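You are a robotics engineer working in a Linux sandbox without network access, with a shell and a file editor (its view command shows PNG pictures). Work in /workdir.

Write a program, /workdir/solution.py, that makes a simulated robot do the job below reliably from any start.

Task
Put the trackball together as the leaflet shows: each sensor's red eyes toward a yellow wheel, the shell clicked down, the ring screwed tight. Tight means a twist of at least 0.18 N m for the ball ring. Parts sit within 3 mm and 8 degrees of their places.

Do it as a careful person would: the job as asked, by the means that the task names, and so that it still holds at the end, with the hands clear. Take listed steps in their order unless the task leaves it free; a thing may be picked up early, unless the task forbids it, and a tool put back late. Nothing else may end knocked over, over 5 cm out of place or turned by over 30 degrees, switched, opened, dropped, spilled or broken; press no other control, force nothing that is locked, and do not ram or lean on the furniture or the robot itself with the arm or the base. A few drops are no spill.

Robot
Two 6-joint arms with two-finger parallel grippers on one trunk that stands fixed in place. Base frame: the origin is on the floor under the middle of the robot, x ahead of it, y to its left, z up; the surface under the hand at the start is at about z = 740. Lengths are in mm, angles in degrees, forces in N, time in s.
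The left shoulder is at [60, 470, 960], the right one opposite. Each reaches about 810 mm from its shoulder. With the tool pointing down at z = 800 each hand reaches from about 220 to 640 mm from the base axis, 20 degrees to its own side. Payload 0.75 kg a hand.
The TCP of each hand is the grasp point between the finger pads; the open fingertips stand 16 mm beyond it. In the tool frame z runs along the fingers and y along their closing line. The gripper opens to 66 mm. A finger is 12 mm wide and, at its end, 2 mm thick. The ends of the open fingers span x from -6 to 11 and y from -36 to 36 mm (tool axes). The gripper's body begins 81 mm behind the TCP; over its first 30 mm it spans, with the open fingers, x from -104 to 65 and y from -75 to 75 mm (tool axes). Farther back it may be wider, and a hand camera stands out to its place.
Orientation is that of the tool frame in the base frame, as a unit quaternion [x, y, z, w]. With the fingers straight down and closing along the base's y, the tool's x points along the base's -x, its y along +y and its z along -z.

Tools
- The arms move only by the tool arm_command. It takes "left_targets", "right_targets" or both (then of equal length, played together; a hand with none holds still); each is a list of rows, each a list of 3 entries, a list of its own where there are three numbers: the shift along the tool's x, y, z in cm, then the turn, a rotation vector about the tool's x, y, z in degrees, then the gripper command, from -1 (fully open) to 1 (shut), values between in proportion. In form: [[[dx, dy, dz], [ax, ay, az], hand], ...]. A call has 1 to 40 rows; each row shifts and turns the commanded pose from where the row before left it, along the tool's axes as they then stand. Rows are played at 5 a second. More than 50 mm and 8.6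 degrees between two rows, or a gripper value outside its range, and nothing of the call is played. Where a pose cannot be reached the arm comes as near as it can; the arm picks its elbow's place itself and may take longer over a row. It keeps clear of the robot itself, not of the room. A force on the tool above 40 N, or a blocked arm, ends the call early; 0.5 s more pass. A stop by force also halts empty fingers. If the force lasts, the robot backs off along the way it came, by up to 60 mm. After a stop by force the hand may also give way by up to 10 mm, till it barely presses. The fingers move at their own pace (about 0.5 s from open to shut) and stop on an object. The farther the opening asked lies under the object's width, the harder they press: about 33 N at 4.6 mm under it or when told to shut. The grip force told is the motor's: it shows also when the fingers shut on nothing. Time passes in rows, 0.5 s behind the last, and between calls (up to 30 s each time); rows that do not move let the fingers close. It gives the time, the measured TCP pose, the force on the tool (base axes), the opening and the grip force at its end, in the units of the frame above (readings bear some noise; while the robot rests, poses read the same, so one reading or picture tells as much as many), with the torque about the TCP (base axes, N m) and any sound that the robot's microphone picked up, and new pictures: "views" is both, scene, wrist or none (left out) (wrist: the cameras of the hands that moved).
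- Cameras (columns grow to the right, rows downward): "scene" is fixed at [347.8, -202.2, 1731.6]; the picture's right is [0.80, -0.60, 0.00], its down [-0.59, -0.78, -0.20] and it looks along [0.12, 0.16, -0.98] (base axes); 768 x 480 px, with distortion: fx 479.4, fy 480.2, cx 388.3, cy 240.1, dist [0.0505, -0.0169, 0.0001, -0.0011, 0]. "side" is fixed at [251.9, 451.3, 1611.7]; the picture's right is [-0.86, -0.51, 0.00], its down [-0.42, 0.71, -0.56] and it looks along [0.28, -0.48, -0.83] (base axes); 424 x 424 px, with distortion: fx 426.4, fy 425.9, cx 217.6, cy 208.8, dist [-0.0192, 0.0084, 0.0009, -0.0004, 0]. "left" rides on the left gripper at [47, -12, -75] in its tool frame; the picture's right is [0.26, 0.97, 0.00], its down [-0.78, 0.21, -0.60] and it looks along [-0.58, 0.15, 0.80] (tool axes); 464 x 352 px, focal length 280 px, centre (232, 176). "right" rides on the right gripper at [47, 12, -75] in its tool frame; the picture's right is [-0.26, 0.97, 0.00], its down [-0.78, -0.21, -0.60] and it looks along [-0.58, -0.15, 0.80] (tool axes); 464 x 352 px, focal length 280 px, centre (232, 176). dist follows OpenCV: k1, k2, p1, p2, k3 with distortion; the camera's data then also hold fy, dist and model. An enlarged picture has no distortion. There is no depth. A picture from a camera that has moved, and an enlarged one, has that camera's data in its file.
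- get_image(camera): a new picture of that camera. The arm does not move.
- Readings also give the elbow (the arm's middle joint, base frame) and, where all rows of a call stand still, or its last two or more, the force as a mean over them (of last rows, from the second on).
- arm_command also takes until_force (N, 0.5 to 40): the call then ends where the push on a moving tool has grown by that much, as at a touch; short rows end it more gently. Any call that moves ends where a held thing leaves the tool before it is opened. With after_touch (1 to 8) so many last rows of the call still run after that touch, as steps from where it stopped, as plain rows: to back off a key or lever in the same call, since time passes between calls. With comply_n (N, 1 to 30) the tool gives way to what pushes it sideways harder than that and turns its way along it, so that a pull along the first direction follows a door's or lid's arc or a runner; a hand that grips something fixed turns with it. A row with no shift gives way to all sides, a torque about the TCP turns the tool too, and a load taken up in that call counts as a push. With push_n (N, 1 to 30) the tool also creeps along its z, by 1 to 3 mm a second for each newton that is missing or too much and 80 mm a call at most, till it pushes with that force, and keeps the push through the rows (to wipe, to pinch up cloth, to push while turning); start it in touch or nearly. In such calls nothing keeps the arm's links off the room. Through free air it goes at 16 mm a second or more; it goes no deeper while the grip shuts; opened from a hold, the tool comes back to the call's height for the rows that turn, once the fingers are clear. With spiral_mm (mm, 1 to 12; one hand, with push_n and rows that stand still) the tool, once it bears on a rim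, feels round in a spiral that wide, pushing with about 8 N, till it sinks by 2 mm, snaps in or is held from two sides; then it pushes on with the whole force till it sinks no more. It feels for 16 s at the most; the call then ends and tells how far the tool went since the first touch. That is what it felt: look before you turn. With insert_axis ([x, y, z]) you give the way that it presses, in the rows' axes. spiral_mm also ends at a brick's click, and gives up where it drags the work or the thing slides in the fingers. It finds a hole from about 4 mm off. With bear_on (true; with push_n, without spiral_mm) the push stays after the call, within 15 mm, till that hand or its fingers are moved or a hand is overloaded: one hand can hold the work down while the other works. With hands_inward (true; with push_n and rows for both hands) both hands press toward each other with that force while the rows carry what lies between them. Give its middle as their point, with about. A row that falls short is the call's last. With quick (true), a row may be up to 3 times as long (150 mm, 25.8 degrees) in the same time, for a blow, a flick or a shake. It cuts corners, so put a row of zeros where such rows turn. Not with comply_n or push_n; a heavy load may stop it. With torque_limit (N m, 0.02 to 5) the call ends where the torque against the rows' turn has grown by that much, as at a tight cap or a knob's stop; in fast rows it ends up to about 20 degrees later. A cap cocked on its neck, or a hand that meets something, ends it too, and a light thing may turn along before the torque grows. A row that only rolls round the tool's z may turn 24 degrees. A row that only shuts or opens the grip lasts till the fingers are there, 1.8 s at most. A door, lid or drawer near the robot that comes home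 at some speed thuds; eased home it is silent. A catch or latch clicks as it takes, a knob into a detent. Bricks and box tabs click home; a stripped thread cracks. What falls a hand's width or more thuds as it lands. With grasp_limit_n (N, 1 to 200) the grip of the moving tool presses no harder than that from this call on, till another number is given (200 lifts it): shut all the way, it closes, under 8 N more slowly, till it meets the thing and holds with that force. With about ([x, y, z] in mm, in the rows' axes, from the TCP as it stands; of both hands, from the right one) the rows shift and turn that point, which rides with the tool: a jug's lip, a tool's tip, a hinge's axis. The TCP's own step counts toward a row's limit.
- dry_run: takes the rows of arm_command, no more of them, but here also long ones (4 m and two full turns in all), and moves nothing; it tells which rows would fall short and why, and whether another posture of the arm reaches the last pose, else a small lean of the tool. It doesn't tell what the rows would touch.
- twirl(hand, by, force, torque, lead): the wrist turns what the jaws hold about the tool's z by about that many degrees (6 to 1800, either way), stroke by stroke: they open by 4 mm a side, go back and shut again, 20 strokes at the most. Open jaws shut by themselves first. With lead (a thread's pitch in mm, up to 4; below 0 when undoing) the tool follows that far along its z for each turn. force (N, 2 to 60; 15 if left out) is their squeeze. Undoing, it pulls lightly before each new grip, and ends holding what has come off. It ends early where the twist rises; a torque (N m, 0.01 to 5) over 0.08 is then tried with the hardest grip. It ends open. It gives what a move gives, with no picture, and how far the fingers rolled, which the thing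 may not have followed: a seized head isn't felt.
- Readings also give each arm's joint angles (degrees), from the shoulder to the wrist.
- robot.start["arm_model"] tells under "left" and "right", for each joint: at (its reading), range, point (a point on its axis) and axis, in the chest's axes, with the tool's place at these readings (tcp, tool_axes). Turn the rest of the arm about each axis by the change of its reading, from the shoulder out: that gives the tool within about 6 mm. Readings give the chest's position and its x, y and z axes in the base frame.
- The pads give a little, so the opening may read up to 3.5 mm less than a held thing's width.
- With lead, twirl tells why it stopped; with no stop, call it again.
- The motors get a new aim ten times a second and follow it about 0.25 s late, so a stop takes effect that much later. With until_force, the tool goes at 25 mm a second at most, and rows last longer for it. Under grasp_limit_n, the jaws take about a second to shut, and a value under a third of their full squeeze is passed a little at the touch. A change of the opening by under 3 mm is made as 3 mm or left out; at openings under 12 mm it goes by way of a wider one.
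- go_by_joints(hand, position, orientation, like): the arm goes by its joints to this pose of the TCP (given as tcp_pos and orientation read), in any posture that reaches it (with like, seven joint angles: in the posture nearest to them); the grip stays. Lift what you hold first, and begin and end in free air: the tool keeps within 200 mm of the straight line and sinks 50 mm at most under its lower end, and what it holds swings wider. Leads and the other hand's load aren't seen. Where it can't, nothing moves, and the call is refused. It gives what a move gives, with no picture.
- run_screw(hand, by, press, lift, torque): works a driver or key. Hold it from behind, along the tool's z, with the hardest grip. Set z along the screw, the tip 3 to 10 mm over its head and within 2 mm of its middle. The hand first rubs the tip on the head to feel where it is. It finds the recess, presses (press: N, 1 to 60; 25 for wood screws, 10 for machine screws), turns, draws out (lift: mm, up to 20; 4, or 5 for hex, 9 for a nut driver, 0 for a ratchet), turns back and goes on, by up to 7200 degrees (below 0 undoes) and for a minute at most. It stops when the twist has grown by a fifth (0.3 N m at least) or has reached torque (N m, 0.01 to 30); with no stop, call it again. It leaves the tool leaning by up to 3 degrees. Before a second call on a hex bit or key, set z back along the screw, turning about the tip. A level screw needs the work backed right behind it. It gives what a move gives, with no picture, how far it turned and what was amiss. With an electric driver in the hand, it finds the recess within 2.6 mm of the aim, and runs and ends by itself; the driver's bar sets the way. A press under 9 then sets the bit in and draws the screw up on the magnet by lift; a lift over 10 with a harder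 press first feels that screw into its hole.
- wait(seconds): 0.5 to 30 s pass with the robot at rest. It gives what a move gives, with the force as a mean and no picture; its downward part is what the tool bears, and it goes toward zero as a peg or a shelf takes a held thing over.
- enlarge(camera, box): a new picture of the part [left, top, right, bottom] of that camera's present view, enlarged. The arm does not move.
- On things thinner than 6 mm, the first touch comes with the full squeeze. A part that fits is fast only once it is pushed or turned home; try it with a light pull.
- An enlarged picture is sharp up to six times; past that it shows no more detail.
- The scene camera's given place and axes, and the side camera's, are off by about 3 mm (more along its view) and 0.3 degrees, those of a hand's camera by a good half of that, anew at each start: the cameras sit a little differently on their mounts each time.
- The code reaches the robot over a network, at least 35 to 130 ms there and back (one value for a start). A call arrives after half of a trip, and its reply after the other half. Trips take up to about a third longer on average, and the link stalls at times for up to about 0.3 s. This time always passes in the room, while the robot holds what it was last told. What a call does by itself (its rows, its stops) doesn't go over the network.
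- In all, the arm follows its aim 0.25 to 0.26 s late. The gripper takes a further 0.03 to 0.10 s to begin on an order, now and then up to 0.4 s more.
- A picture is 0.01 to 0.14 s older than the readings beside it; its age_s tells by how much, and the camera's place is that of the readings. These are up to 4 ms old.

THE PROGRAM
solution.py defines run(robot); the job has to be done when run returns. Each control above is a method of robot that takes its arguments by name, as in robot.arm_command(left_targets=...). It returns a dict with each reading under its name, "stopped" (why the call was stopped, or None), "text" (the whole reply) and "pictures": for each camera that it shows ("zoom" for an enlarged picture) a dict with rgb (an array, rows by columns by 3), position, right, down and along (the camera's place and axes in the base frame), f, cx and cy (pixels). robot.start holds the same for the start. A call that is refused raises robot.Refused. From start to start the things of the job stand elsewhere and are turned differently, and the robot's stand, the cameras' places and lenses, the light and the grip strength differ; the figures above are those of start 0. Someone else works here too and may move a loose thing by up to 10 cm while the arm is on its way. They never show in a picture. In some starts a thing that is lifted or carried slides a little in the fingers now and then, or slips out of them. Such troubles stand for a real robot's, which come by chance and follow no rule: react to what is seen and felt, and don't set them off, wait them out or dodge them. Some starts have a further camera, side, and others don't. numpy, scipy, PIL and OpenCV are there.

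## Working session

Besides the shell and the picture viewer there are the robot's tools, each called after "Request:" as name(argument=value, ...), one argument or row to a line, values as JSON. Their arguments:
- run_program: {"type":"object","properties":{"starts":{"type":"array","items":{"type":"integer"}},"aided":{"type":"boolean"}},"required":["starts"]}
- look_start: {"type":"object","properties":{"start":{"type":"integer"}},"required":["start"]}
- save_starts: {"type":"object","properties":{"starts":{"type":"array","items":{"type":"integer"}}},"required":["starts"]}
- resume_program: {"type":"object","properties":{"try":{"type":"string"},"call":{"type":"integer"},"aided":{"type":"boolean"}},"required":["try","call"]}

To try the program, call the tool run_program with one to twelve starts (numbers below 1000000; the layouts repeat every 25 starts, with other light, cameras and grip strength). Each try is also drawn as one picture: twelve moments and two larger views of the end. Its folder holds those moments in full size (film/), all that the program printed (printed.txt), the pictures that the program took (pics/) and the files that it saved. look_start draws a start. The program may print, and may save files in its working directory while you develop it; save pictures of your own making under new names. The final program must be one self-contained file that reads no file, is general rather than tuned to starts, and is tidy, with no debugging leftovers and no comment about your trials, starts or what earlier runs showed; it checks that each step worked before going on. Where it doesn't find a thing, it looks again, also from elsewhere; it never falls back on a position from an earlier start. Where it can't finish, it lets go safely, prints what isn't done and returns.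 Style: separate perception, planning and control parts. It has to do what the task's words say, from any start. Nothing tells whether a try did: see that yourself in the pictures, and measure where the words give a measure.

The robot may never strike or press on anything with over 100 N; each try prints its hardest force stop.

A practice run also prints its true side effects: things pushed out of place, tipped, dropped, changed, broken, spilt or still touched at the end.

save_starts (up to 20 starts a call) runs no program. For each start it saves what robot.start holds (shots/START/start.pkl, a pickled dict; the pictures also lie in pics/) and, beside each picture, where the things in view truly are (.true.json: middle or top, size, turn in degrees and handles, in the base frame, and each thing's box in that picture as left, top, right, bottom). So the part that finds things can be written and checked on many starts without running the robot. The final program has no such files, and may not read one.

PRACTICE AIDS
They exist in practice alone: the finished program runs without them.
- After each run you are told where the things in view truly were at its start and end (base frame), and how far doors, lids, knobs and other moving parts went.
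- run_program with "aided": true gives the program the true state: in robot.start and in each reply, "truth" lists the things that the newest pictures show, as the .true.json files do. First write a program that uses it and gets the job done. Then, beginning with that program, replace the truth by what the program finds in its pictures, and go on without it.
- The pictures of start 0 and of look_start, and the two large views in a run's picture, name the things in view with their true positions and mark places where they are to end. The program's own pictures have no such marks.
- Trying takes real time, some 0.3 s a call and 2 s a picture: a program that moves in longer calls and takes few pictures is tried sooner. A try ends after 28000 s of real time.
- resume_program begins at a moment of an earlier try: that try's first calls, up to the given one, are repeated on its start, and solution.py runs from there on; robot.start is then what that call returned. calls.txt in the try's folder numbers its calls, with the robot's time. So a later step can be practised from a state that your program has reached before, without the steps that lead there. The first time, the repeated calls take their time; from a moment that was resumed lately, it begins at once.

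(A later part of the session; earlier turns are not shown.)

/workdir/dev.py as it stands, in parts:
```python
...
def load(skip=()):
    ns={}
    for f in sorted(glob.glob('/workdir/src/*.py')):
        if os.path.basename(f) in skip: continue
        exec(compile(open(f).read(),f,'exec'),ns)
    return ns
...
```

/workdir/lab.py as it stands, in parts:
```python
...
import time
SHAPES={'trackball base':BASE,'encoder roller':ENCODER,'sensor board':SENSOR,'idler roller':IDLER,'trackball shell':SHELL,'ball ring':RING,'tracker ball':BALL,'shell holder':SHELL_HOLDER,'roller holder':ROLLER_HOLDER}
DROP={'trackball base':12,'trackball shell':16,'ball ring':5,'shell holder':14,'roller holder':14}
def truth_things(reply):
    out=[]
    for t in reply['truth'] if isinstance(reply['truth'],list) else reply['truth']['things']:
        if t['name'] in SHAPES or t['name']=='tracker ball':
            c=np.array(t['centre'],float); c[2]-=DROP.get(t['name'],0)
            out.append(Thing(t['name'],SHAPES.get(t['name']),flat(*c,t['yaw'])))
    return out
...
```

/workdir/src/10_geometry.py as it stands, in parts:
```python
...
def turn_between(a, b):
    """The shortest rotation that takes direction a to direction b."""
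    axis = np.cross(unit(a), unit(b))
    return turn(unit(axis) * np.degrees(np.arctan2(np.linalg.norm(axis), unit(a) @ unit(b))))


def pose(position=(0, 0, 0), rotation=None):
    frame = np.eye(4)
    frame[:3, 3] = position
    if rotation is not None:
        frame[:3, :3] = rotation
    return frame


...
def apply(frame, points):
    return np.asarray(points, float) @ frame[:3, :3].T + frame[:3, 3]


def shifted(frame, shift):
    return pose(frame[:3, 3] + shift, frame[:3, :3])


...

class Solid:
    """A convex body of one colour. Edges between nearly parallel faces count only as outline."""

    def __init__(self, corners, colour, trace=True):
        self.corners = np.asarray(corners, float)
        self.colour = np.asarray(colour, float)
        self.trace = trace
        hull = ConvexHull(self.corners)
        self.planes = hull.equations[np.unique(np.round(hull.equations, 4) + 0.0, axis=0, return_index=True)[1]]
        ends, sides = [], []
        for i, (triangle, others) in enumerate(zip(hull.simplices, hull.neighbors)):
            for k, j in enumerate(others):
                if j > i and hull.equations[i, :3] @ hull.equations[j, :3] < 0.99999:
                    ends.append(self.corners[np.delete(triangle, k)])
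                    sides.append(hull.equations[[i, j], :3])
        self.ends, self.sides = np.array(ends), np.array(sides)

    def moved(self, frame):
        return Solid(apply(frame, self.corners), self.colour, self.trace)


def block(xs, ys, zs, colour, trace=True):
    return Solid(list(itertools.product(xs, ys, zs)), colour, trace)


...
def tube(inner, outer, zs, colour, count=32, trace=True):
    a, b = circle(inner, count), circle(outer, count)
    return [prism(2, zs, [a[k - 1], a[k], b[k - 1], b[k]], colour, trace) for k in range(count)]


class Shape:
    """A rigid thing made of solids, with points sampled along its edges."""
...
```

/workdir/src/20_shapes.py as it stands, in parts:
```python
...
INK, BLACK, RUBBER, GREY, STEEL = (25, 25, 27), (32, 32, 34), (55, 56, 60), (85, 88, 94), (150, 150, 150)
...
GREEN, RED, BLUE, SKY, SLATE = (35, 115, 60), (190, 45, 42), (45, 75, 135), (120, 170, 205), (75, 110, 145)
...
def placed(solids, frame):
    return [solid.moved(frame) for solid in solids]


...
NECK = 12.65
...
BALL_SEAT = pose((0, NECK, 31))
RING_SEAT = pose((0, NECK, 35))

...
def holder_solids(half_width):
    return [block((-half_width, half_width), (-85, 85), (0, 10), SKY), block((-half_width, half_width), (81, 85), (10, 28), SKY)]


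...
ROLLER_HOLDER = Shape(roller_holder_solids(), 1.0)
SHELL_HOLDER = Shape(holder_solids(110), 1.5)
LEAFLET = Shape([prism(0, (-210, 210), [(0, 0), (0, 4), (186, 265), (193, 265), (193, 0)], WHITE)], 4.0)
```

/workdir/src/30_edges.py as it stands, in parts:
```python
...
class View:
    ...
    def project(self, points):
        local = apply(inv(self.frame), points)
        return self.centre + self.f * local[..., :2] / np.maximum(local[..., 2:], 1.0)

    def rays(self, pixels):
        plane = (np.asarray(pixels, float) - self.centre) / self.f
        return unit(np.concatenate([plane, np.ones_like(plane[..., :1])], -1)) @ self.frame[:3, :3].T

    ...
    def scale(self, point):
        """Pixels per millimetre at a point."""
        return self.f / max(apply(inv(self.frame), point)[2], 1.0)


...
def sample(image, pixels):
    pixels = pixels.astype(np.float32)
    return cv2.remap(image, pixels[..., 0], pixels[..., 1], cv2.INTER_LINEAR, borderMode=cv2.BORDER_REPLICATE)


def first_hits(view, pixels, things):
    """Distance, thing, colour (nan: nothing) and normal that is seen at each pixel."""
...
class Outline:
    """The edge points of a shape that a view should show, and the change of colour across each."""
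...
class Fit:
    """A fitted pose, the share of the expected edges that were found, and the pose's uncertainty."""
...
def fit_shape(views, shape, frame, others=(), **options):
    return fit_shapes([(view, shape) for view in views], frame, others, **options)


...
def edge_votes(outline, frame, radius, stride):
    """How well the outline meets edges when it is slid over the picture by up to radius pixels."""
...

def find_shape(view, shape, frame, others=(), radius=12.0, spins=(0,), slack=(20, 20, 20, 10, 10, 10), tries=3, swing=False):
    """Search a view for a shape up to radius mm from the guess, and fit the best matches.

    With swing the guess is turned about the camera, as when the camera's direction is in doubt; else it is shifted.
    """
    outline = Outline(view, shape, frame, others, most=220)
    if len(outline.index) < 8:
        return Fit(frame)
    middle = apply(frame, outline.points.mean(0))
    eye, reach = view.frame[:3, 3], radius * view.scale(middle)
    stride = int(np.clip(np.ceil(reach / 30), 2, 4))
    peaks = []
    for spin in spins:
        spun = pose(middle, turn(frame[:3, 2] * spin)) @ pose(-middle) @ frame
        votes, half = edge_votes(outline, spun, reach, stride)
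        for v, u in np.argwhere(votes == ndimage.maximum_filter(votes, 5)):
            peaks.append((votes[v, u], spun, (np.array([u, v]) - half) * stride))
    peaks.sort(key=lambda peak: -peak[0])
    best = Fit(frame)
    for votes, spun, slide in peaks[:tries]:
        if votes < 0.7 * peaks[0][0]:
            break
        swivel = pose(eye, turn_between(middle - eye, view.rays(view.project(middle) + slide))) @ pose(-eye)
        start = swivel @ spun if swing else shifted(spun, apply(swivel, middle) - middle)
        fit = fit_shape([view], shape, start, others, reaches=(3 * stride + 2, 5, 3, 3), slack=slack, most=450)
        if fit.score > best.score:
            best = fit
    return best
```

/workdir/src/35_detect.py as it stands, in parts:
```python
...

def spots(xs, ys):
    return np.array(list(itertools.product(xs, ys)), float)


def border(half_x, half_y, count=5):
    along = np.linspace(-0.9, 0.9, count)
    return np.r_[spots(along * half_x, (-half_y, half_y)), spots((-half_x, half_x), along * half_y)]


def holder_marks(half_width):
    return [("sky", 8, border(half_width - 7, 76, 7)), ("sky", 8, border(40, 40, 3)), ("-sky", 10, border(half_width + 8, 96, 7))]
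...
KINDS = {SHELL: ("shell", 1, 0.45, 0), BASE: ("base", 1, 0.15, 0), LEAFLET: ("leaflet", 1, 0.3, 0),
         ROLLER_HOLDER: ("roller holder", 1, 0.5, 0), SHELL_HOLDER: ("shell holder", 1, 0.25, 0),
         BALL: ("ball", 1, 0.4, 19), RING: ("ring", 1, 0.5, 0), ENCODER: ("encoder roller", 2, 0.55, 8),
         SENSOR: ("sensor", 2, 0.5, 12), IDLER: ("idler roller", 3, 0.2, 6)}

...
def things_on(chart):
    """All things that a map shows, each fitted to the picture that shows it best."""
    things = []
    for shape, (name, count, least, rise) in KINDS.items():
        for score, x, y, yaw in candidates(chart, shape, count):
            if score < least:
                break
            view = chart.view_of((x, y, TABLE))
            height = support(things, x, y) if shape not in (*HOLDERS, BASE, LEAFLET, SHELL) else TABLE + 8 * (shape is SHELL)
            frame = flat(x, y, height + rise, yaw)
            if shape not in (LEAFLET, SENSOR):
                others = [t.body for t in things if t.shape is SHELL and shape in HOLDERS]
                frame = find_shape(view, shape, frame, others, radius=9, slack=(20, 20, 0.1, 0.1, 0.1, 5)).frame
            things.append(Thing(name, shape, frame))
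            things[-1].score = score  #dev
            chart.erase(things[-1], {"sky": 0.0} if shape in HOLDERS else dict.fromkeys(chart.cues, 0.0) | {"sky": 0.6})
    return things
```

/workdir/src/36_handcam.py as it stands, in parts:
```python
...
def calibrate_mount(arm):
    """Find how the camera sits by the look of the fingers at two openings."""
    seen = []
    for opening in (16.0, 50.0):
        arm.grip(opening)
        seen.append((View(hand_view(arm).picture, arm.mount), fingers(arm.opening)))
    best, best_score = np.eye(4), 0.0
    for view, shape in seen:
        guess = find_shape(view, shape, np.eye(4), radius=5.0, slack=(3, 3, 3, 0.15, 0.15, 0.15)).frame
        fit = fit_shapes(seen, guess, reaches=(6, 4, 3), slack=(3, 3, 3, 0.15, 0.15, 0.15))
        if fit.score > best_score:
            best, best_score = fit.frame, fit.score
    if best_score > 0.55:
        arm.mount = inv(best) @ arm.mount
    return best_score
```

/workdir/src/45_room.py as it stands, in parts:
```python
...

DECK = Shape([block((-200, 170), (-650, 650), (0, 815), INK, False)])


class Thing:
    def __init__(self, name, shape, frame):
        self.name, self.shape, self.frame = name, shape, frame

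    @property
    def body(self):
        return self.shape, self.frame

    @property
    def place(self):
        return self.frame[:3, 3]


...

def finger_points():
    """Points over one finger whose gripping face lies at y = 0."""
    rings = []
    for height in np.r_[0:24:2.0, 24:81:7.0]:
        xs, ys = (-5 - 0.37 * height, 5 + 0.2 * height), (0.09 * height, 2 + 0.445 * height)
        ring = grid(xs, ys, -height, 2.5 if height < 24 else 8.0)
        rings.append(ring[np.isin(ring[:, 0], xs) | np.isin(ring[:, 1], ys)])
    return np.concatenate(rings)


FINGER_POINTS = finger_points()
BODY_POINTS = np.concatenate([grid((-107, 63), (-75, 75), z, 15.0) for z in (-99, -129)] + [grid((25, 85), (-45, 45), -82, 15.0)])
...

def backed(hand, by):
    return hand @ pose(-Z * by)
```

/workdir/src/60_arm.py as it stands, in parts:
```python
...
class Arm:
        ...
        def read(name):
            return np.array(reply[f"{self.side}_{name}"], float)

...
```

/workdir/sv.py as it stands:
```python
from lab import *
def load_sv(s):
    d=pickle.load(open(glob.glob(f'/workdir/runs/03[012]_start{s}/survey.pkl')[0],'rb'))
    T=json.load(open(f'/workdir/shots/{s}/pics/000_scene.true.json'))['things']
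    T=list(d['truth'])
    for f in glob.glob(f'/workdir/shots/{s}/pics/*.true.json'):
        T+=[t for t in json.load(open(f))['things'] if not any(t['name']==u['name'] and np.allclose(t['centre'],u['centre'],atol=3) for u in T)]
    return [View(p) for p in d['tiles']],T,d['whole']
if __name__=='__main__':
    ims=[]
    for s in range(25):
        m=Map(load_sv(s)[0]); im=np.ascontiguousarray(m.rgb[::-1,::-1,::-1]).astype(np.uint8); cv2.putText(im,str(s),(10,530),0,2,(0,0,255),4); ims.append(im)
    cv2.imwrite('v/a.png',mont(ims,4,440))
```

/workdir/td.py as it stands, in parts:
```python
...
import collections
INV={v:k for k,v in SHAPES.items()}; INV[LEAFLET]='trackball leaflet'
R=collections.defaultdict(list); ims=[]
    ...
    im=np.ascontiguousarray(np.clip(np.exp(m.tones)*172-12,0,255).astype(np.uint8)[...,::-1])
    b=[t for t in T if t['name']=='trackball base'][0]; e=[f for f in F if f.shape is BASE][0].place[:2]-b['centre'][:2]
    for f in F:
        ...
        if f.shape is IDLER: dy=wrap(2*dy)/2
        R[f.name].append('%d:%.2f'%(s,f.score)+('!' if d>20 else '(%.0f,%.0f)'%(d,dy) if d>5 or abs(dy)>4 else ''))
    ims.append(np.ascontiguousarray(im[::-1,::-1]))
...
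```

View /workdir/start0/pics/000_scene.png

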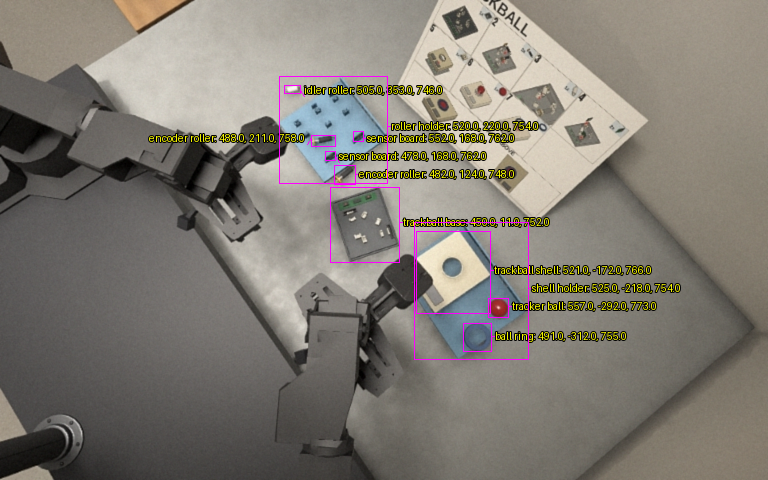

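```bash
cd /workdir; time python td.py; python - <<'E'
from sv import *
for s in range(25):
    V,T,W=load_sv(s)
    print(s,' '.join('%s(%d,%d,%d;%d)'%(t['name'].replace('trackball ','').replace(' roller','').replace(' holder','H').replace(' board','').replace('ball ','').replace('tracker ','')[:7],*t['centre'],t['yaw']) for t in sorted(T,key=lambda t:t['name']) if t['name'] in ('trackball base','encoder roller','idler roller','roller holder','sensor board')))
E
```

```text
2.0412235260009766
shell 25 0:0.80 1:0.91 2:0.74 3:0.80 4:0.93 5:0.94 6:0.96 7:0.89 8:0.95 9:0.97 10:0.82 11:0.87 12:0.95 13:0.90 14:0.95 15:0.85 16:0.96 17:0.96 18:0.96 19:0.84 20:0.97 21:0.96 22:0.95 23:0.92 24:0.84
base 25 0:0.71 1:0.73 2:0.49 3:0.59 4:0.61 5:0.63 6:0.69 7:0.60 8:0.60 9:0.66 10:0.69 11:0.65 12:0.43 13:0.50 14:0.31 15:0.62 16:0.74 17:0.71 18:0.69 19:0.72 20:0.44 21:0.66 22:0.64 23:0.73 24:0.70
leaflet 25 0:0.63 1:0.86 2:0.89 3:0.85 4:0.84 5:0.75 6:0.86 7:0.88 8:0.86 9:0.77 10:0.82 11:0.80 12:0.61 13:0.68 14:0.73 15:0.80 16:0.85 17:0.83 18:0.88 19:0.57 20:0.66 21:0.86 22:0.84 23:0.88 24:0.86
roller holder 25 0:0.92 1:0.99 2:0.94 3:0.91 4:0.90 5:0.99 6:0.96 7:0.87 8:0.93 9:0.92 10:0.93 11:1.00 12:1.00 13:1.00 14:0.86 15:0.92 16:0.98 17:0.97 18:1.00 19:1.00 20:1.00 21:0.94 22:0.98 23:0.93 24:0.98
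shell holder 25 0:0.70 1:0.60 2:0.67 3:0.63 4:0.56 5:0.70 6:0.68 7:0.67 8:0.65 9:0.68 10:0.64 11:0.51 12:0.63 13:0.67 14:0.63 15:0.64 16:0.62 17:0.67 18:0.64 19:0.58 20:0.64 21:0.66 22:0.64 23:0.72 24:0.59
ball 25 0:1.00 1:1.00 2:1.00 3:1.00 4:1.00 5:1.00 6:1.00 7:1.00 8:1.00 9:1.00 10:1.00 11:1.00 12:1.00 13:0.99 14:1.00 15:1.00(6,0) 16:1.00 17:1.00 18:1.00 19:1.00 20:0.99 21:1.00 22:1.00 23:1.00 24:1.00
ring 25 0:1.00 1:0.96 2:1.00 3:1.00 4:0.95 5:1.00 6:1.00 7:1.00 8:0.99 9:0.84 10:1.00 11:0.98 12:0.95 13:0.97 14:0.99 15:0.98 16:0.95(6,0) 17:1.00 18:1.00 19:1.00 20:0.96 21:1.00 22:0.98 23:1.00 24:1.00
encoder roller 50 0:0.95 0:0.94 1:0.95 1:0.92 2:1.00 2:0.95 3:0.95 3:0.91 4:0.97 4:0.95 5:1.00 5:0.98(2,9) 6:0.97 6:0.87 7:0.97 7:0.97 8:0.97 8:0.94 9:0.99 9:0.95(2,6) 10:0.99 10:0.98 11:0.99 11:0.94 12:1.00 12:0.99 13:0.99 13:0.94 14:0.99(9,0) 14:0.98(7,0) 15:1.00 15:0.99 16:0.99 16:0.91 17:0.99 17:0.97 18:0.96 18:0.96 19:0.99 19:0.98 20:0.99 20:0.98 21:0.93 21:0.86 22:0.98 22:0.92 23:0.98 23:0.93 24:0.99 24:0.94
sensor 50 0:1.00 0:1.00(5,0) 1:0.99 1:0.99 2:1.00 2:0.99(6,3) 3:1.00 3:0.99 4:0.99 4:0.99 5:1.00(6,4) 5:0.99(6,-176) 6:0.99(4,-180) 6:0.99(3,-180) 7:0.99 7:0.99 8:1.00 8:0.99 9:0.99 9:0.99 10:1.00(2,-180) 10:1.00 11:1.00 11:1.00 12:0.99 12:0.99 13:0.99(2,-180) 13:0.99 14:1.00 14:1.00 15:0.99 15:0.99(4,-179) 16:1.00 16:1.00 17:0.99 17:0.99 18:0.99 18:0.98 19:0.99(4,-180) 19:0.99 20:0.99 20:0.98 21:1.00 21:1.00 22:0.99 22:0.99 23:0.99 23:0.99 24:1.00 24:0.99
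idler roller 25 0:0.59 1:0.87(4,-12) 2:0.52 3:0.64(2,-10) 4:0.68 5:0.52 6:0.70 7:0.70 8:0.68(1,-6) 9:0.66 10:0.96 11:0.82 12:0.64 13:0.53 14:0.54(10,0) 15:0.65 16:0.87 17:0.59 18:0.68 19:0.76 20:0.74 21:0.67 22:0.74(1,-5) 23:0.65(2,6) 24:0.89
0 encoder(482,124,748;6) encoder(488,211,758;-23) idler(505,353,746;-20) rollerH(520,220,754;-90) sensor(552,168,762;-90) sensor(478,168,762;-90) base(450,11,752;162)
1 encoder(515,258,763;-90) encoder(373,187,748;88) idler(375,277,746;96) rollerH(470,220,754;-90) sensor(502,168,762;-90) sensor(428,168,762;-90) base(494,50,752;-100)
2 encoder(540,254,763;-93) encoder(495,336,748;-159) idler(475,248,756;146) rollerH(493,218,754;-93) sensor(522,164,762;-93) sensor(448,168,762;-93) base(468,28,752;-87)
3 encoder(587,295,756;-114) encoder(446,139,757;-174) idler(566,122,749;-67) rollerH(520,220,754;-90) sensor(552,168,762;-90) sensor(478,167,762;-90) base(503,30,752;-94)
4 encoder(550,197,758;80) encoder(425,209,752;134) idler(466,170,756;-27) rollerH(520,170,754;-90) sensor(552,118,762;-90) sensor(478,118,762;-90) base(496,-30,752;-99)
5 encoder(434,276,752;-159) encoder(383,174,748;-38) idler(525,234,756;18) rollerH(537,208,754;-84) sensor(574,159,762;-84) sensor(500,151,762;-84) base(486,16,752;9)
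6 encoder(572,207,758;75) encoder(518,258,763;-90) idler(422,199,749;152) rollerH(520,220,754;-90) sensor(552,168,762;-90) sensor(478,168,762;-90) base(459,29,752;111)
7 encoder(582,232,758;88) encoder(518,208,763;-90) idler(440,75,751;65) rollerH(520,170,754;-90) sensor(552,118,762;-90) sensor(478,118,762;-90) base(551,-22,752;-98)
8 encoder(535,211,763;-81) encoder(489,204,763;-81) idler(516,71,749;-118) rollerH(497,167,754;-81) sensor(536,120,762;-81) sensor(463,109,762;-81) base(495,-27,752;87)
9 encoder(515,314,752;142) encoder(479,240,758;117) idler(479,80,746;-174) rollerH(517,221,754;-86) sensor(552,170,762;-86) sensor(478,165,762;-86) base(554,23,752;-102)
10 encoder(564,258,758;23) encoder(535,338,748;-164) idler(492,207,756;-161) rollerH(520,220,754;-90) sensor(552,167,762;-90) sensor(478,167,762;-90) base(578,31,752;-35)
11 encoder(548,133,748;179) encoder(368,129,748;-58) idler(494,107,746;59) rollerH(467,221,754;-87) sensor(502,171,762;-87) sensor(428,167,762;-87) base(508,26,752;-106)
12 encoder(541,384,748;-62) encoder(404,250,748;-51) idler(421,189,749;163) rollerH(520,220,754;-90) sensor(552,168,762;-90) sensor(478,168,762;-90) base(549,41,752;14)
13 encoder(586,164,758;-78) encoder(518,208,763;-90) idler(406,183,746;77) rollerH(520,170,754;-90) sensor(552,118,762;-90) sensor(478,118,762;-90) base(579,-27,752;-25)
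14 encoder(565,258,763;-90) encoder(518,258,763;-90) idler(439,164,756;-75) rollerH(520,220,754;-90) sensor(552,168,762;-90) sensor(478,168,762;-90) base(517,21,752;-95)
15 encoder(561,362,748;-25) encoder(412,233,748;67) idler(514,253,756;-37) rollerH(545,218,754;-91) sensor(576,165,762;-91) sensor(502,166,762;-91) base(473,28,752;142)
16 encoder(522,202,758;-4) encoder(499,363,748;-25) idler(431,282,756;-57) rollerH(509,219,754;-91) sensor(540,166,762;-91) sensor(466,167,762;-91) base(540,40,752;-104)
17 encoder(565,279,748;97) encoder(360,182,748;69) idler(395,243,756;52) rollerH(470,220,754;-90) sensor(502,168,762;-90) sensor(428,168,762;-90) base(514,32,752;139)
18 encoder(427,199,758;-175) encoder(607,140,748;102) idler(440,247,763;-83) rollerH(498,216,754;-83) sensor(537,168,762;-83) sensor(463,159,762;-83) base(534,30,752;-91)
19 encoder(453,281,748;-5) encoder(505,143,758;-161) idler(534,56,746;-27) rollerH(532,166,754;-80) sensor(573,120,762;-80) sensor(500,107,762;-80) base(569,-24,752;103)
20 encoder(469,116,748;-2) encoder(552,396,748;-52) idler(520,234,756;-75) rollerH(548,220,754;-93) sensor(577,166,762;-93) sensor(503,170,762;-93) base(439,23,752;-171)
21 encoder(565,258,763;-90) encoder(518,258,763;-90) idler(425,165,751;168) rollerH(520,220,754;-90) sensor(552,168,762;-90) sensor(478,168,762;-90) base(450,36,752;56)
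22 encoder(515,258,763;-90) encoder(449,280,758;-78) idler(324,292,746;93) rollerH(470,220,754;-90) sensor(502,168,762;-90) sensor(428,168,762;-90) base(510,41,752;119)
23 encoder(492,254,763;-92) encoder(445,256,763;-92) idler(416,114,746;13) rollerH(446,218,754;-92) sensor(476,164,762;-92) sensor(402,167,762;-92) base(455,22,752;-87)
24 encoder(539,216,758;-40) encoder(442,308,748;38) idler(555,283,756;-23) rollerH(520,204,754;-97) sensor(545,148,762;-97) sensor(472,157,762;-97) base(530,14,752;-85)
real	1m3.314s
user	1m4.221s
sys	0m0.692s
```

View /workdir/v/a.png

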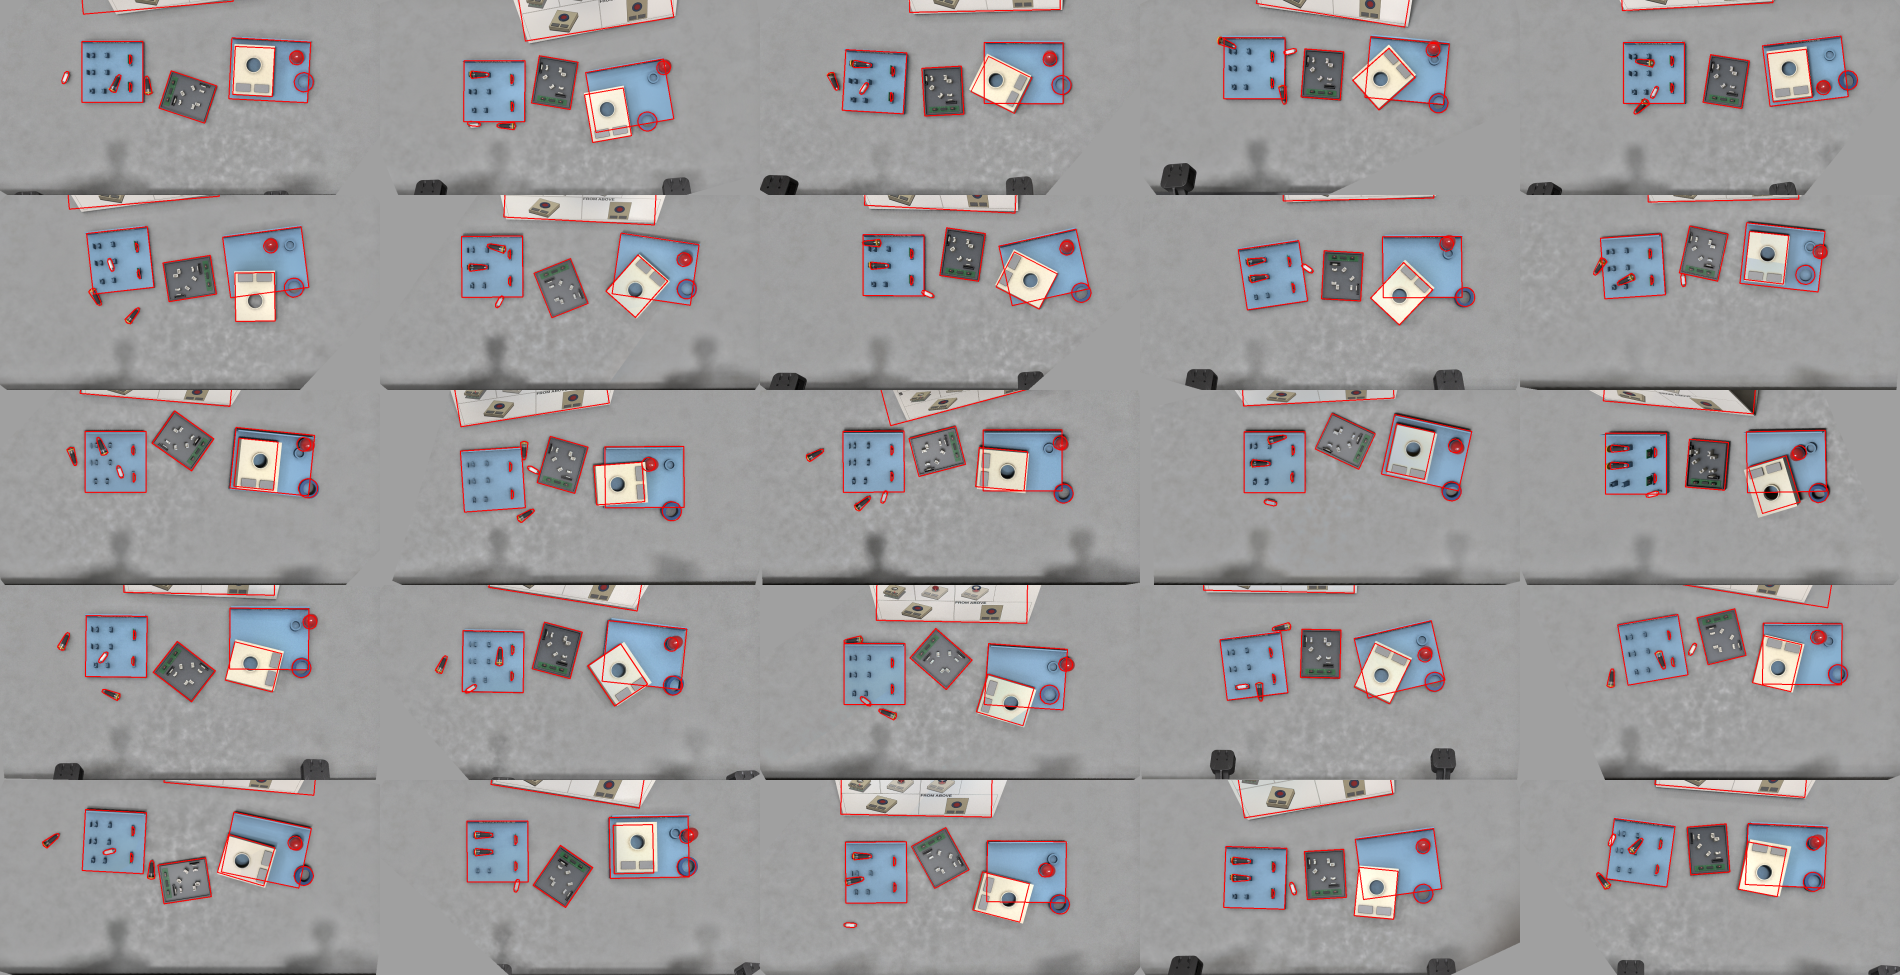

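```bash
cd /workdir; ls runs | tail -12; cat runs/026*/printed.txt | tail -32 | cut -c1-260; f=$(ls runs/033*/pics/*zoom.json | head -1); cat $f; echo; tail -5 runs/033*/calls.txt | cut -c1-200
```

```text
032_start18
032_start19
032_start20
032_start21
032_start22
032_start23
032_start24
033_start20
034_start20
035_start20
036_start20
037_start20
sh2 0.83 342 (1.50 0.30 -0.18 | -0.1 -0.2 -0.2) sd [0.12 0.13 0.2 ]
[494.9 -145.7 752.3 | 5.1 -4.8 yaw -14.9]
sh3 0.85 359 (-0.24 0.66 0.19 | -0.1 0.1 0.0) sd [0.1  0.11 0.16]
at (0.89 -0.88 0.27 | 0.1 0.1 -0.2) [-6.5 -7.3  1.4]
width 44.0
shh 0.79 328 (0.89 1.29 -0.11 | 0.3 0.1 0.1) sd [0.15 0.11 0.19]
hold (0.06 1.44 0.25 | 0.4 0.2 -0.1) [ 0.3  0.7 -4.1]
shh2 0.78 318 (-0.07 0.12 -0.08 | 0.0 -0.2 -0.1) sd [0.07 0.12 0.13]
True (0.37 0.51 5.80 | 0.1 -0.1 -0.0)
    (0.04 0.21 3.34 | -0.0 -0.1 -0.0) [-2.8 -5.1  0.9]
    (-0.12 0.03 1.94 | -0.0 -0.1 -0.0) [-2.5 -5.3  2.4]
    (-0.49 -0.37 1.45 | -0.1 0.0 -0.0) [-3.7 -6.   6.2]
    (-0.81 -0.85 1.51 | -0.2 0.1 -0.0) [-3.  -5.8  8.3]
  F 5 (-0.72 -0.81 1.40 | -0.2 -0.0 -0.0) [ 0.2  3.7 13.4]
  F 10 (-0.94 -0.58 1.26 | -0.1 0.0 -0.0) [-1.4 -2.3 18.4]
   SOUND ['heard: snap']
  F 15 (-0.67 -0.14 0.20 | 0.2 -0.1 -0.0) [-0.2 -1.9 27.1]
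  F 20 (-0.63 0.21 -0.81 | 0.2 -0.2 -0.0) [ 0.3  1.3 32.3]
Traceback (most recent call last):
  File "/workdir/exp5.py", line 31, in run
    R.lean(R.hand,-F*Z); print('  F',F,rel(base.frame@SHELL_SEAT,R.hand@hold),R.force)
    ~~~~~~^^^^^^^^^^^^^
  File "/workdir/src/60_arm.py", line 158, in lean
    self.play([blend(self.aim, aim, min(1.0, (k + 1) / rows)) for k in range(rows + 1)])
    ~~~~~~~~~^^^^^^^^^^^^^^^^^^^^^^^^^^^^^^^^^^^^^^^^^^^^^^^^^^^^^^^^^^^^^^^^^^^^^^^^^^^
  File "/workdir/src/60_arm.py", line 81, in play
    raise Setback(f"the {self.side} arm was stopped: {self.reply['stopped']}")
Setback: the right arm was stopped: stopped in row 5 (right hand): the force on the tool passed its limit at 41 N (the readings are from after the stop); the commanded pose is now the measured one
{"position": [477.3, -173.7, 940.3], "right": [-0.8805, 0.4715, -0.0492], "down": [0.3625, 0.7367, 0.5708], "along": [0.3054, 0.4848, -0.8196], "f": 280.4, "cx": 232.0, "cy": 176.0, "age_s": 0.03}
287 517.4 s arm_command
288 518.8 s arm_command
289 518.9 s enlarge
290 519.1 s enlarge
291 520.1 s wait
```

```bash
cd /workdir; cat runs/033*/printed.txt | cut -c1-170 | tail -32; cat runs/036*/printed.txt | cut -c1-150 | head -48
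```

```text
  F 14 (-0.80 -0.31 0.35 | -0.2 0.0 -0.2) [ 3.   5.  24.1]
shend 0.82 339 (0.24 0.52 0.31 | 0.8 0.0 0.1) sd [0.11 0.19 0.25]
ball1 0.94 101 (-1.88 4.20 2.64 | -0.0 -0.0 -0.0) sd [0.12 0.07 0.37]
ball2 0.82 93 (0.57 0.35 0.69 | 0.0 0.0 -0.0) sd [0.09 0.06 0.23]
at (1.56 -1.40 1.61 | 0.4 0.2 -0.1)
width 36.2
ballh 0.86 90 (0.73 -0.06 -0.47 | -0.0 -0.0 0.0) sd [0.08 0.06 0.16]
ball in hand [-2.35 -0.22 -4.08]
shb 0.89 361 (-1.17 -0.39 -0.00 | -0.1 -0.5 -0.1) sd [0.16 0.08 0.17]
True
at (-0.37 -0.07 -1.91 | -0.1 -0.2 -0.1) [ 0.  -0.6  1.4]
shc 0.90 389 (0.41 -0.64 -0.01 | 0.3 -0.2 -0.1) sd [0.13 0.07 0.16]
ballend 1.00 54 (0.27 -0.05 -0.98 | 0.0 -0.0 0.0) sd [0.42 0.13 0.74]
ring1 0.70 167 (-1.49 4.42 2.88 | -0.7 0.2 -2.3) sd [0.12 0.09 0.38]
ring2 0.59 139 (-0.49 3.68 -2.05 | 0.6 0.8 0.6) sd [0.11 0.16 0.24]
ring3 0.56 128 (0.59 -0.15 -0.16 | 0.1 0.6 0.2) sd [0.1  0.15 0.2 ]
[452.9 -299.1 751.3 | 1.9 18.6 yaw -1.5] [np.float64(1.504897754242009), 25.0]
at (-0.30 -1.68 -0.78 | 0.3 -0.2 -0.1) [-3.6  0.1  3.9]
width 52.4
ringh 0.54 108 (2.20 0.02 0.23 | 0.5 0.3 -2.2) sd [0.09 0.17 0.18]
hold [-2.6 -0.0 2.9 | 0.6 -0.4 yaw -93.5]
shr 0.94 377 (-0.27 0.03 0.23 | -0.1 0.1 -0.0) sd [0.11 0.07 0.14]
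CKPT c call 280
True (-0.18 -0.29 -2.35 | -0.1 0.1 0.2)
    (-0.39 -0.20 -0.73 | -0.3 -0.0 0.3) [0.3 0.7 2. ]
    (-0.42 0.02 0.77 | -0.3 -0.0 0.3) [1.9 1.5 2.8]
    (-0.11 0.26 2.34 | -0.3 0.1 0.3) [2.2 4.3 5.2]
    (-0.25 0.24 2.37 | -0.3 -0.0 0.3) [1.7 4.1 8.7]
    (-0.25 0.24 2.37 | -0.3 -0.0 0.3) [-0.3  1.1 11.3]
ringp 0.60 120 (0.37 -0.17 0.03 | -0.2 -1.8 -0.2) sd [0.12 0.07 0.22]
ring in base (-0.07 12.77 37.65 | 0.1 -0.1 81.0)
CKPT d call 291
shut t534 [ 1.45  0.43 39.26] [1.8 5.1 9.3] [-0.13, 0.07, -0.04] 52.6 -159.58 -159.62 [] []
roll t542 [ 1.2   0.63 36.99] [1.  4.  7.4] [0.07, -0.4, 0.09] 52.6 159.89 160.37 [(764.0, -168.0), (781.0, 35.0)] []
shut t552 [ 1.33  0.73 37.18] [ 2.   4.4 10.1] [-0.15, 0.05, -0.05] 52.0 -160.45 -160.13 [] []
roll t555 [ 0.73 -0.91 36.92] [-1.9 -3.9  5.8] [0.36, -0.36, 0.07] 52.0 -60.59 -60.0 [(764.0, -168.0), (780.0, -65.0)] []
CKPT e call 308
fine t557 [ 0.69 -0.88 36.79] [-0.5 -1.7  4.6] [0.25, -0.07, 0.08] 52.0 -58.19 -58.0 [(764.0, -168.0), (780.0, -67.0)] []
fine t558 [ 0.63 -0.89 36.82] [-0.7 -3.2  4.1] [0.25, -0.05, 0.12] 52.0 -56.35 -56.0 [] []
fine t559 [ 0.64 -0.85 36.71] [-1.3 -2.1  5.6] [0.19, -0.1, 0.17] 52.0 -54.42 -54.0 [] []
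fine t560 [ 0.6  -0.81 36.68] [-0.9 -2.2  5.5] [0.26, -0.13, 0.17] 52.0 -52.48 -52.0 [] []
fine t561 [ 0.48 -0.94 36.7 ] [-2.2 -3.   6.1] [0.3, -0.16, 0.23] 52.0 -50.66 -50.0 [(764.0, -168.0), (780.0, -75.0)] []
fine t562 [ 0.49 -0.89 36.68] [-0.8 -4.7  6.4] [0.22, -0.17, 0.2] 52.0 -48.83 -48.0 [] []
fine t563 [ 0.42 -0.86 36.69] [-1.7 -5.   8.1] [0.28, -0.1, 0.24] 52.0 -46.69 -46.0 [] []
fine t564 [ 0.39 -0.86 36.68] [3.1 4.9 7.5] [-0.08, -0.18, 0.33] 52.0 -45.12 -44.0 [] []
fine t565 [ 0.38 -0.86 36.68] [2.  3.3 5.3] [0.15, -0.03, 0.28] 52.0 -42.72 -42.0 [(764.0, -168.0), (780.0, -83.0)] []
fine t566 [ 0.36 -0.87 36.57] [1.8 3.9 6.3] [0.13, -0.2, 0.37] 52.0 -40.98 -40.0 [] []
fine t567 [ 0.33 -0.87 36.56] [1.7 2.2 5.4] [0.06, -0.19, 0.39] 52.0 -39.24 -38.0 [] []
fine t568 [ 0.32 -0.87 36.56] [0.8 1.4 5.4] [0.05, -0.2, 0.42] 52.0 -37.09 -36.0 [] []
fine t569 [ 0.26 -0.88 36.58] [ 0.5 -0.8  5.2] [0.15, -0.23, 0.45] 52.0 -35.24 -34.0 [(764.0, -168.0), (780.0, -90.0)] []
top t569 [ 0.26 -0.88 36.58] [ 0.5 -0.8  5.2] [0.15, -0.23, 0.45] 52.0 -35.24 -34.0 [(764.0, -168.0), (780.0, -90.0)] []
undo t570 [ 0.27 -0.79 36.48] [-1.9 -2.7  5.1] [0.13, -0.22, 0.18] 52.0 -35.24 -35.0 [] []
undo t571 [ 0.27 -0.79 36.48] [ 0.4 -0.9  6.5] [0.1, -0.33, -0.28] 52.0 -35.4 -36.0 [] []
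undo t571 [ 0.22 -0.81 36.41] [1.2 4.2 6.3] [-0.01, -0.2, -0.51] 52.0 -36.1 -37.0 [(764.0, -168.0), (780.0, -90.0)] []
undo t572 [ 0.29 -0.79 36.39] [1.  3.7 6.9] [0.0, -0.21, -0.5] 52.0 -36.97 -38.0 [] []
undo t573 [ 0.28 -0.79 36.39] [1.2 2.5 6.6] [0.17, -0.25, -0.44] 52.0 -37.78 -39.0 [] []
undo t574 [ 0.32 -0.79 36.4 ] [1.  2.4 6.1] [0.11, -0.1, -0.4] 52.0 -38.71 -40.0 [(764.0, -168.0), (780.0, -87.0)] []
undo t575 [ 0.26 -0.8  36.38] [1.8 4.6 8.4] [-0.01, 0.04, -0.41] 52.0 -39.98 -41.0 [] []
undo t575 [ 0.29 -0.8  36.39] [1.9 3.9 8.1] [-0.04, 0.0, -0.41] 52.0 -41.08 -42.0 [] []
undo t576 [ 0.38 -0.82 36.39] [2.3 3.8 7.6] [0.05, -0.01, -0.39] 52.0 -41.8 -43.0 [(764.0, -168.0), (780.0, -84.0)] []
undo t577 [ 0.43 -0.72 36.39] [2.1 4.1 6.7] [0.03, 0.02, -0.37] 52.0 -42.81 -44.0 [] []
undo t578 [ 0.41 -0.73 36.19] [1.4 4.4 5.7] [0.08, -0.07, -0.32] 52.0 -43.95 -45.0 [] []
undo t578 [ 0.4  -0.73 36.19] [1.8 3.5 6.7] [0.11, 0.01, -0.37] 52.0 -44.68 -46.0 [(764.0, -168.0), (780.0, -81.0)] []
```

```bash
cd /workdir; cp -r src src_ctx4
python - <<'E'
import re
def sub(path, old, new):
    s=open(path).read(); assert s.count(old)==1,(path,old,s.count(old)); open(path,'w').write(s.replace(old,new))
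# shapes
sub('src/20_shapes.py','SHELL_HOLDER = Shape(holder_solids(110), 1.5)','SHELL_HOLDER = Shape(holder_solids(110) + placed(tube(10.5, 14.5, (10, 16), SKY, 16), pose((72, 35, 0))), 1.5)')
sub('src/20_shapes.py','RING_SEAT = pose((0, NECK, 35))','RING_SEAT = pose((0, NECK, 38))\nRING_TRAVEL = 3.0')
open('src/20_shapes.py','a').write('''DECK = Shape([block((-200, 170), (-650, 650), (0, 815), INK, False)])


class Thing:
    def __init__(self, shape, frame):
        self.shape, self.frame = shape, frame

    @property
    def body(self):
        return self.shape, self.frame

    @property
    def place(self):
        return self.frame[:3, 3]
''')
sub('src/35_detect.py','Thing(name, shape, frame)','Thing(shape, frame)')
sub('src/35_detect.py','find_shape(view, shape, frame, others, radius=9','find_shape(view, shape, [frame], others, radius=9')
sub('src/36_handcam.py','find_shape(view, shape, np.eye(4), radius','find_shape(view, shape, [np.eye(4)], radius')
s=open('src/30_edges.py').read()
i=s.index('def find_shape')
s=s[:i]+'''def find_shape(view, shape, guesses, others=(), radius=12.0, slack=(20, 20, 20, 10, 10, 10), swing=False):
    """Search a view for a shape up to radius mm from the guessed poses, and fit the best matches.

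    With swing a guess is turned about the camera, as when the camera's direction is in doubt; else it is shifted.
    """
    eye, peaks = view.frame[:3, 3], []
    for guess in guesses:
        outline = Outline(view, shape, guess, others, most=220)
        if len(outline.index) < 8:
            continue
        middle = apply(guess, outline.points.mean(0))
        reach = radius * view.scale(middle)
        stride = int(np.clip(np.ceil(reach / 30), 2, 4))
        votes, half = edge_votes(outline, guess, reach, stride)
        for v, u in np.argwhere((votes == ndimage.maximum_filter(votes, 5)) & (votes > 0.7 * votes.max())):
            ray = view.rays(view.project(middle) + (np.array([u, v]) - half) * stride)
            swivel = pose(eye, turn_between(middle - eye, ray)) @ pose(-eye)
            peaks.append((votes[v, u], stride, swivel @ guess if swing else shifted(guess, apply(swivel, middle) - middle)))
    peaks.sort(key=lambda peak: -peak[0])
    fits = [fit_shape([view], shape, start, others, reaches=(3 * stride + 2, 5, 3, 3), slack=slack, most=450)
            for votes, stride, start in peaks[:3 + len(guesses) // 3] if votes > 0.7 * peaks[0][0]]
    return max(fits, key=lambda fit: fit.score, default=Fit(guesses[0]))


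def tint(colours):
    log = np.log(np.asarray(colours, float) + DARK_LEVEL)
    return log - log.mean(-1, keepdims=True)


def likeness(view, shape, frame, others=()):
    """The least share, over the shape's colours, of its surface in view that has about the right tint."""
    corners = np.clip(view.project(apply(frame, shape.corners)), 0, view.size - 1)
    pixels = spots(*np.linspace(corners.min(0), corners.max(0), 45).T)
    _, owner, colours, _ = first_hits(view, pixels, [(shape, frame), *others])
    if (owner == 0).sum() < 30:
        return 0.0
    colours, seen = colours[owner == 0], tint(sample(view.rgb, pixels[None, owner == 0])[0])
    right = np.linalg.norm(seen - tint(colours), axis=1) < 0.17 + 0.5 * np.linalg.norm(tint(colours), axis=1)
    groups = [(colours == colour).all(1) for colour in np.unique(colours, axis=0)]
    return min(right[group].mean() for group in groups if group.mean() > 0.05)
'''
open('src/30_edges.py','w').write(s)
sub('src/35_detect.py','''def spots(xs, ys):
    return np.array(list(itertools.product(xs, ys)), float)


''','')
sub('src/10_geometry.py','''class Solid:''','''def spots(xs, ys):
    return np.array(list(itertools.product(xs, ys)), float)


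def grid(xs, ys, z, spacing):
    xs, ys = (np.linspace(a, b, int(abs(b - a) / spacing) + 2) for a, b in (xs, ys))
    return np.insert(spots(xs, ys), 2, z, axis=1)


class Solid:''')
s=open('src/45_room.py').read()
s=s[:s.index('DECK =')]+s[s.index('def finger_points'):s.index('\n\ndef backed')]
open('src/45_room.py','w').write(s)
sub('lab.py',"Thing(t['name'],SHAPES.get","Thing(SHAPES.get")
E
sed -i 's/R\[f.name\]/R[KINDS[f.shape][0]]/' td.py
cat src/45_room.py; python - <<'E'
from dev import *
st=pickle.load(open('shots/0/start.pkl','rb'))
print(st['arm_model']['left']['range']); print(st['left_orientation'],st['left_tcp_pos'], [k for k in st])
print(len(FINGER_POINTS),len(BODY_POINTS))
E
```

```text
# ----------------------------------------------------------------------------- planning: room for the hand

def finger_points():
    """Points over one finger whose gripping face lies at y = 0."""
    rings = []
    for height in np.r_[0:24:2.0, 24:81:7.0]:
        xs, ys = (-5 - 0.37 * height, 5 + 0.2 * height), (0.09 * height, 2 + 0.445 * height)
        ring = grid(xs, ys, -height, 2.5 if height < 24 else 8.0)
        rings.append(ring[np.isin(ring[:, 0], xs) | np.isin(ring[:, 1], ys)])
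    return np.concatenate(rings)


FINGER_POINTS = finger_points()
BODY_POINTS = np.concatenate([grid((-107, 63), (-75, 75), z, 15.0) for z in (-99, -129)] + [grid((25, 85), (-45, 45), -82, 15.0)])


def room(hand, opening, bodies, reach=25.0):
    """How far the fingers, and how far the gripper's body, keep from the table and from the bodies."""
    side = FINGER_POINTS + Y * opening / 2
    return [distance(apply(hand, points), bodies, reach) for points in (np.r_[side, side * [1, -1, 1]], BODY_POINTS)]


def distance(points, bodies, reach=25.0):
    least = min(reach, points[:, 2].min() - TABLE)
    for shape, frame in bodies:
        local = apply(inv(frame), points)
        local = local[((local > shape.corners.min(0) - least) & (local < shape.corners.max(0) + least)).all(1)]
        if len(local):
            least = min(least, shape.clearance(local).min())
        if least < 0:
            break
    return least
[[-175.0, 175.0], [-104.0, 70.0], [0.0, 0.0], [2.0, 178.0], [-175.0, 175.0], [-105.0, 126.0], [-175.0, 175.0]]
[0.001, 1.0, 0.01, -0.005] [278.3, 80.6, 1048.3] ['stopped', 'text', 'time_s', 'left_tcp_pos', 'left_orientation', 'left_ft_force', 'left_wrist_torque', 'left_gripper_width', 'left_grip_force', 'left_joint angles', 'left_elbow', 'right_tcp_pos', 'right_orientation', 'right_ft_force', 'right_wrist_torque', 'right_gripper_width', 'right_grip_force', 'right_joint angles', 'right_elbow', 'chest position', 'chest axes', 'pictures', 'arm_model']
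386 360
```

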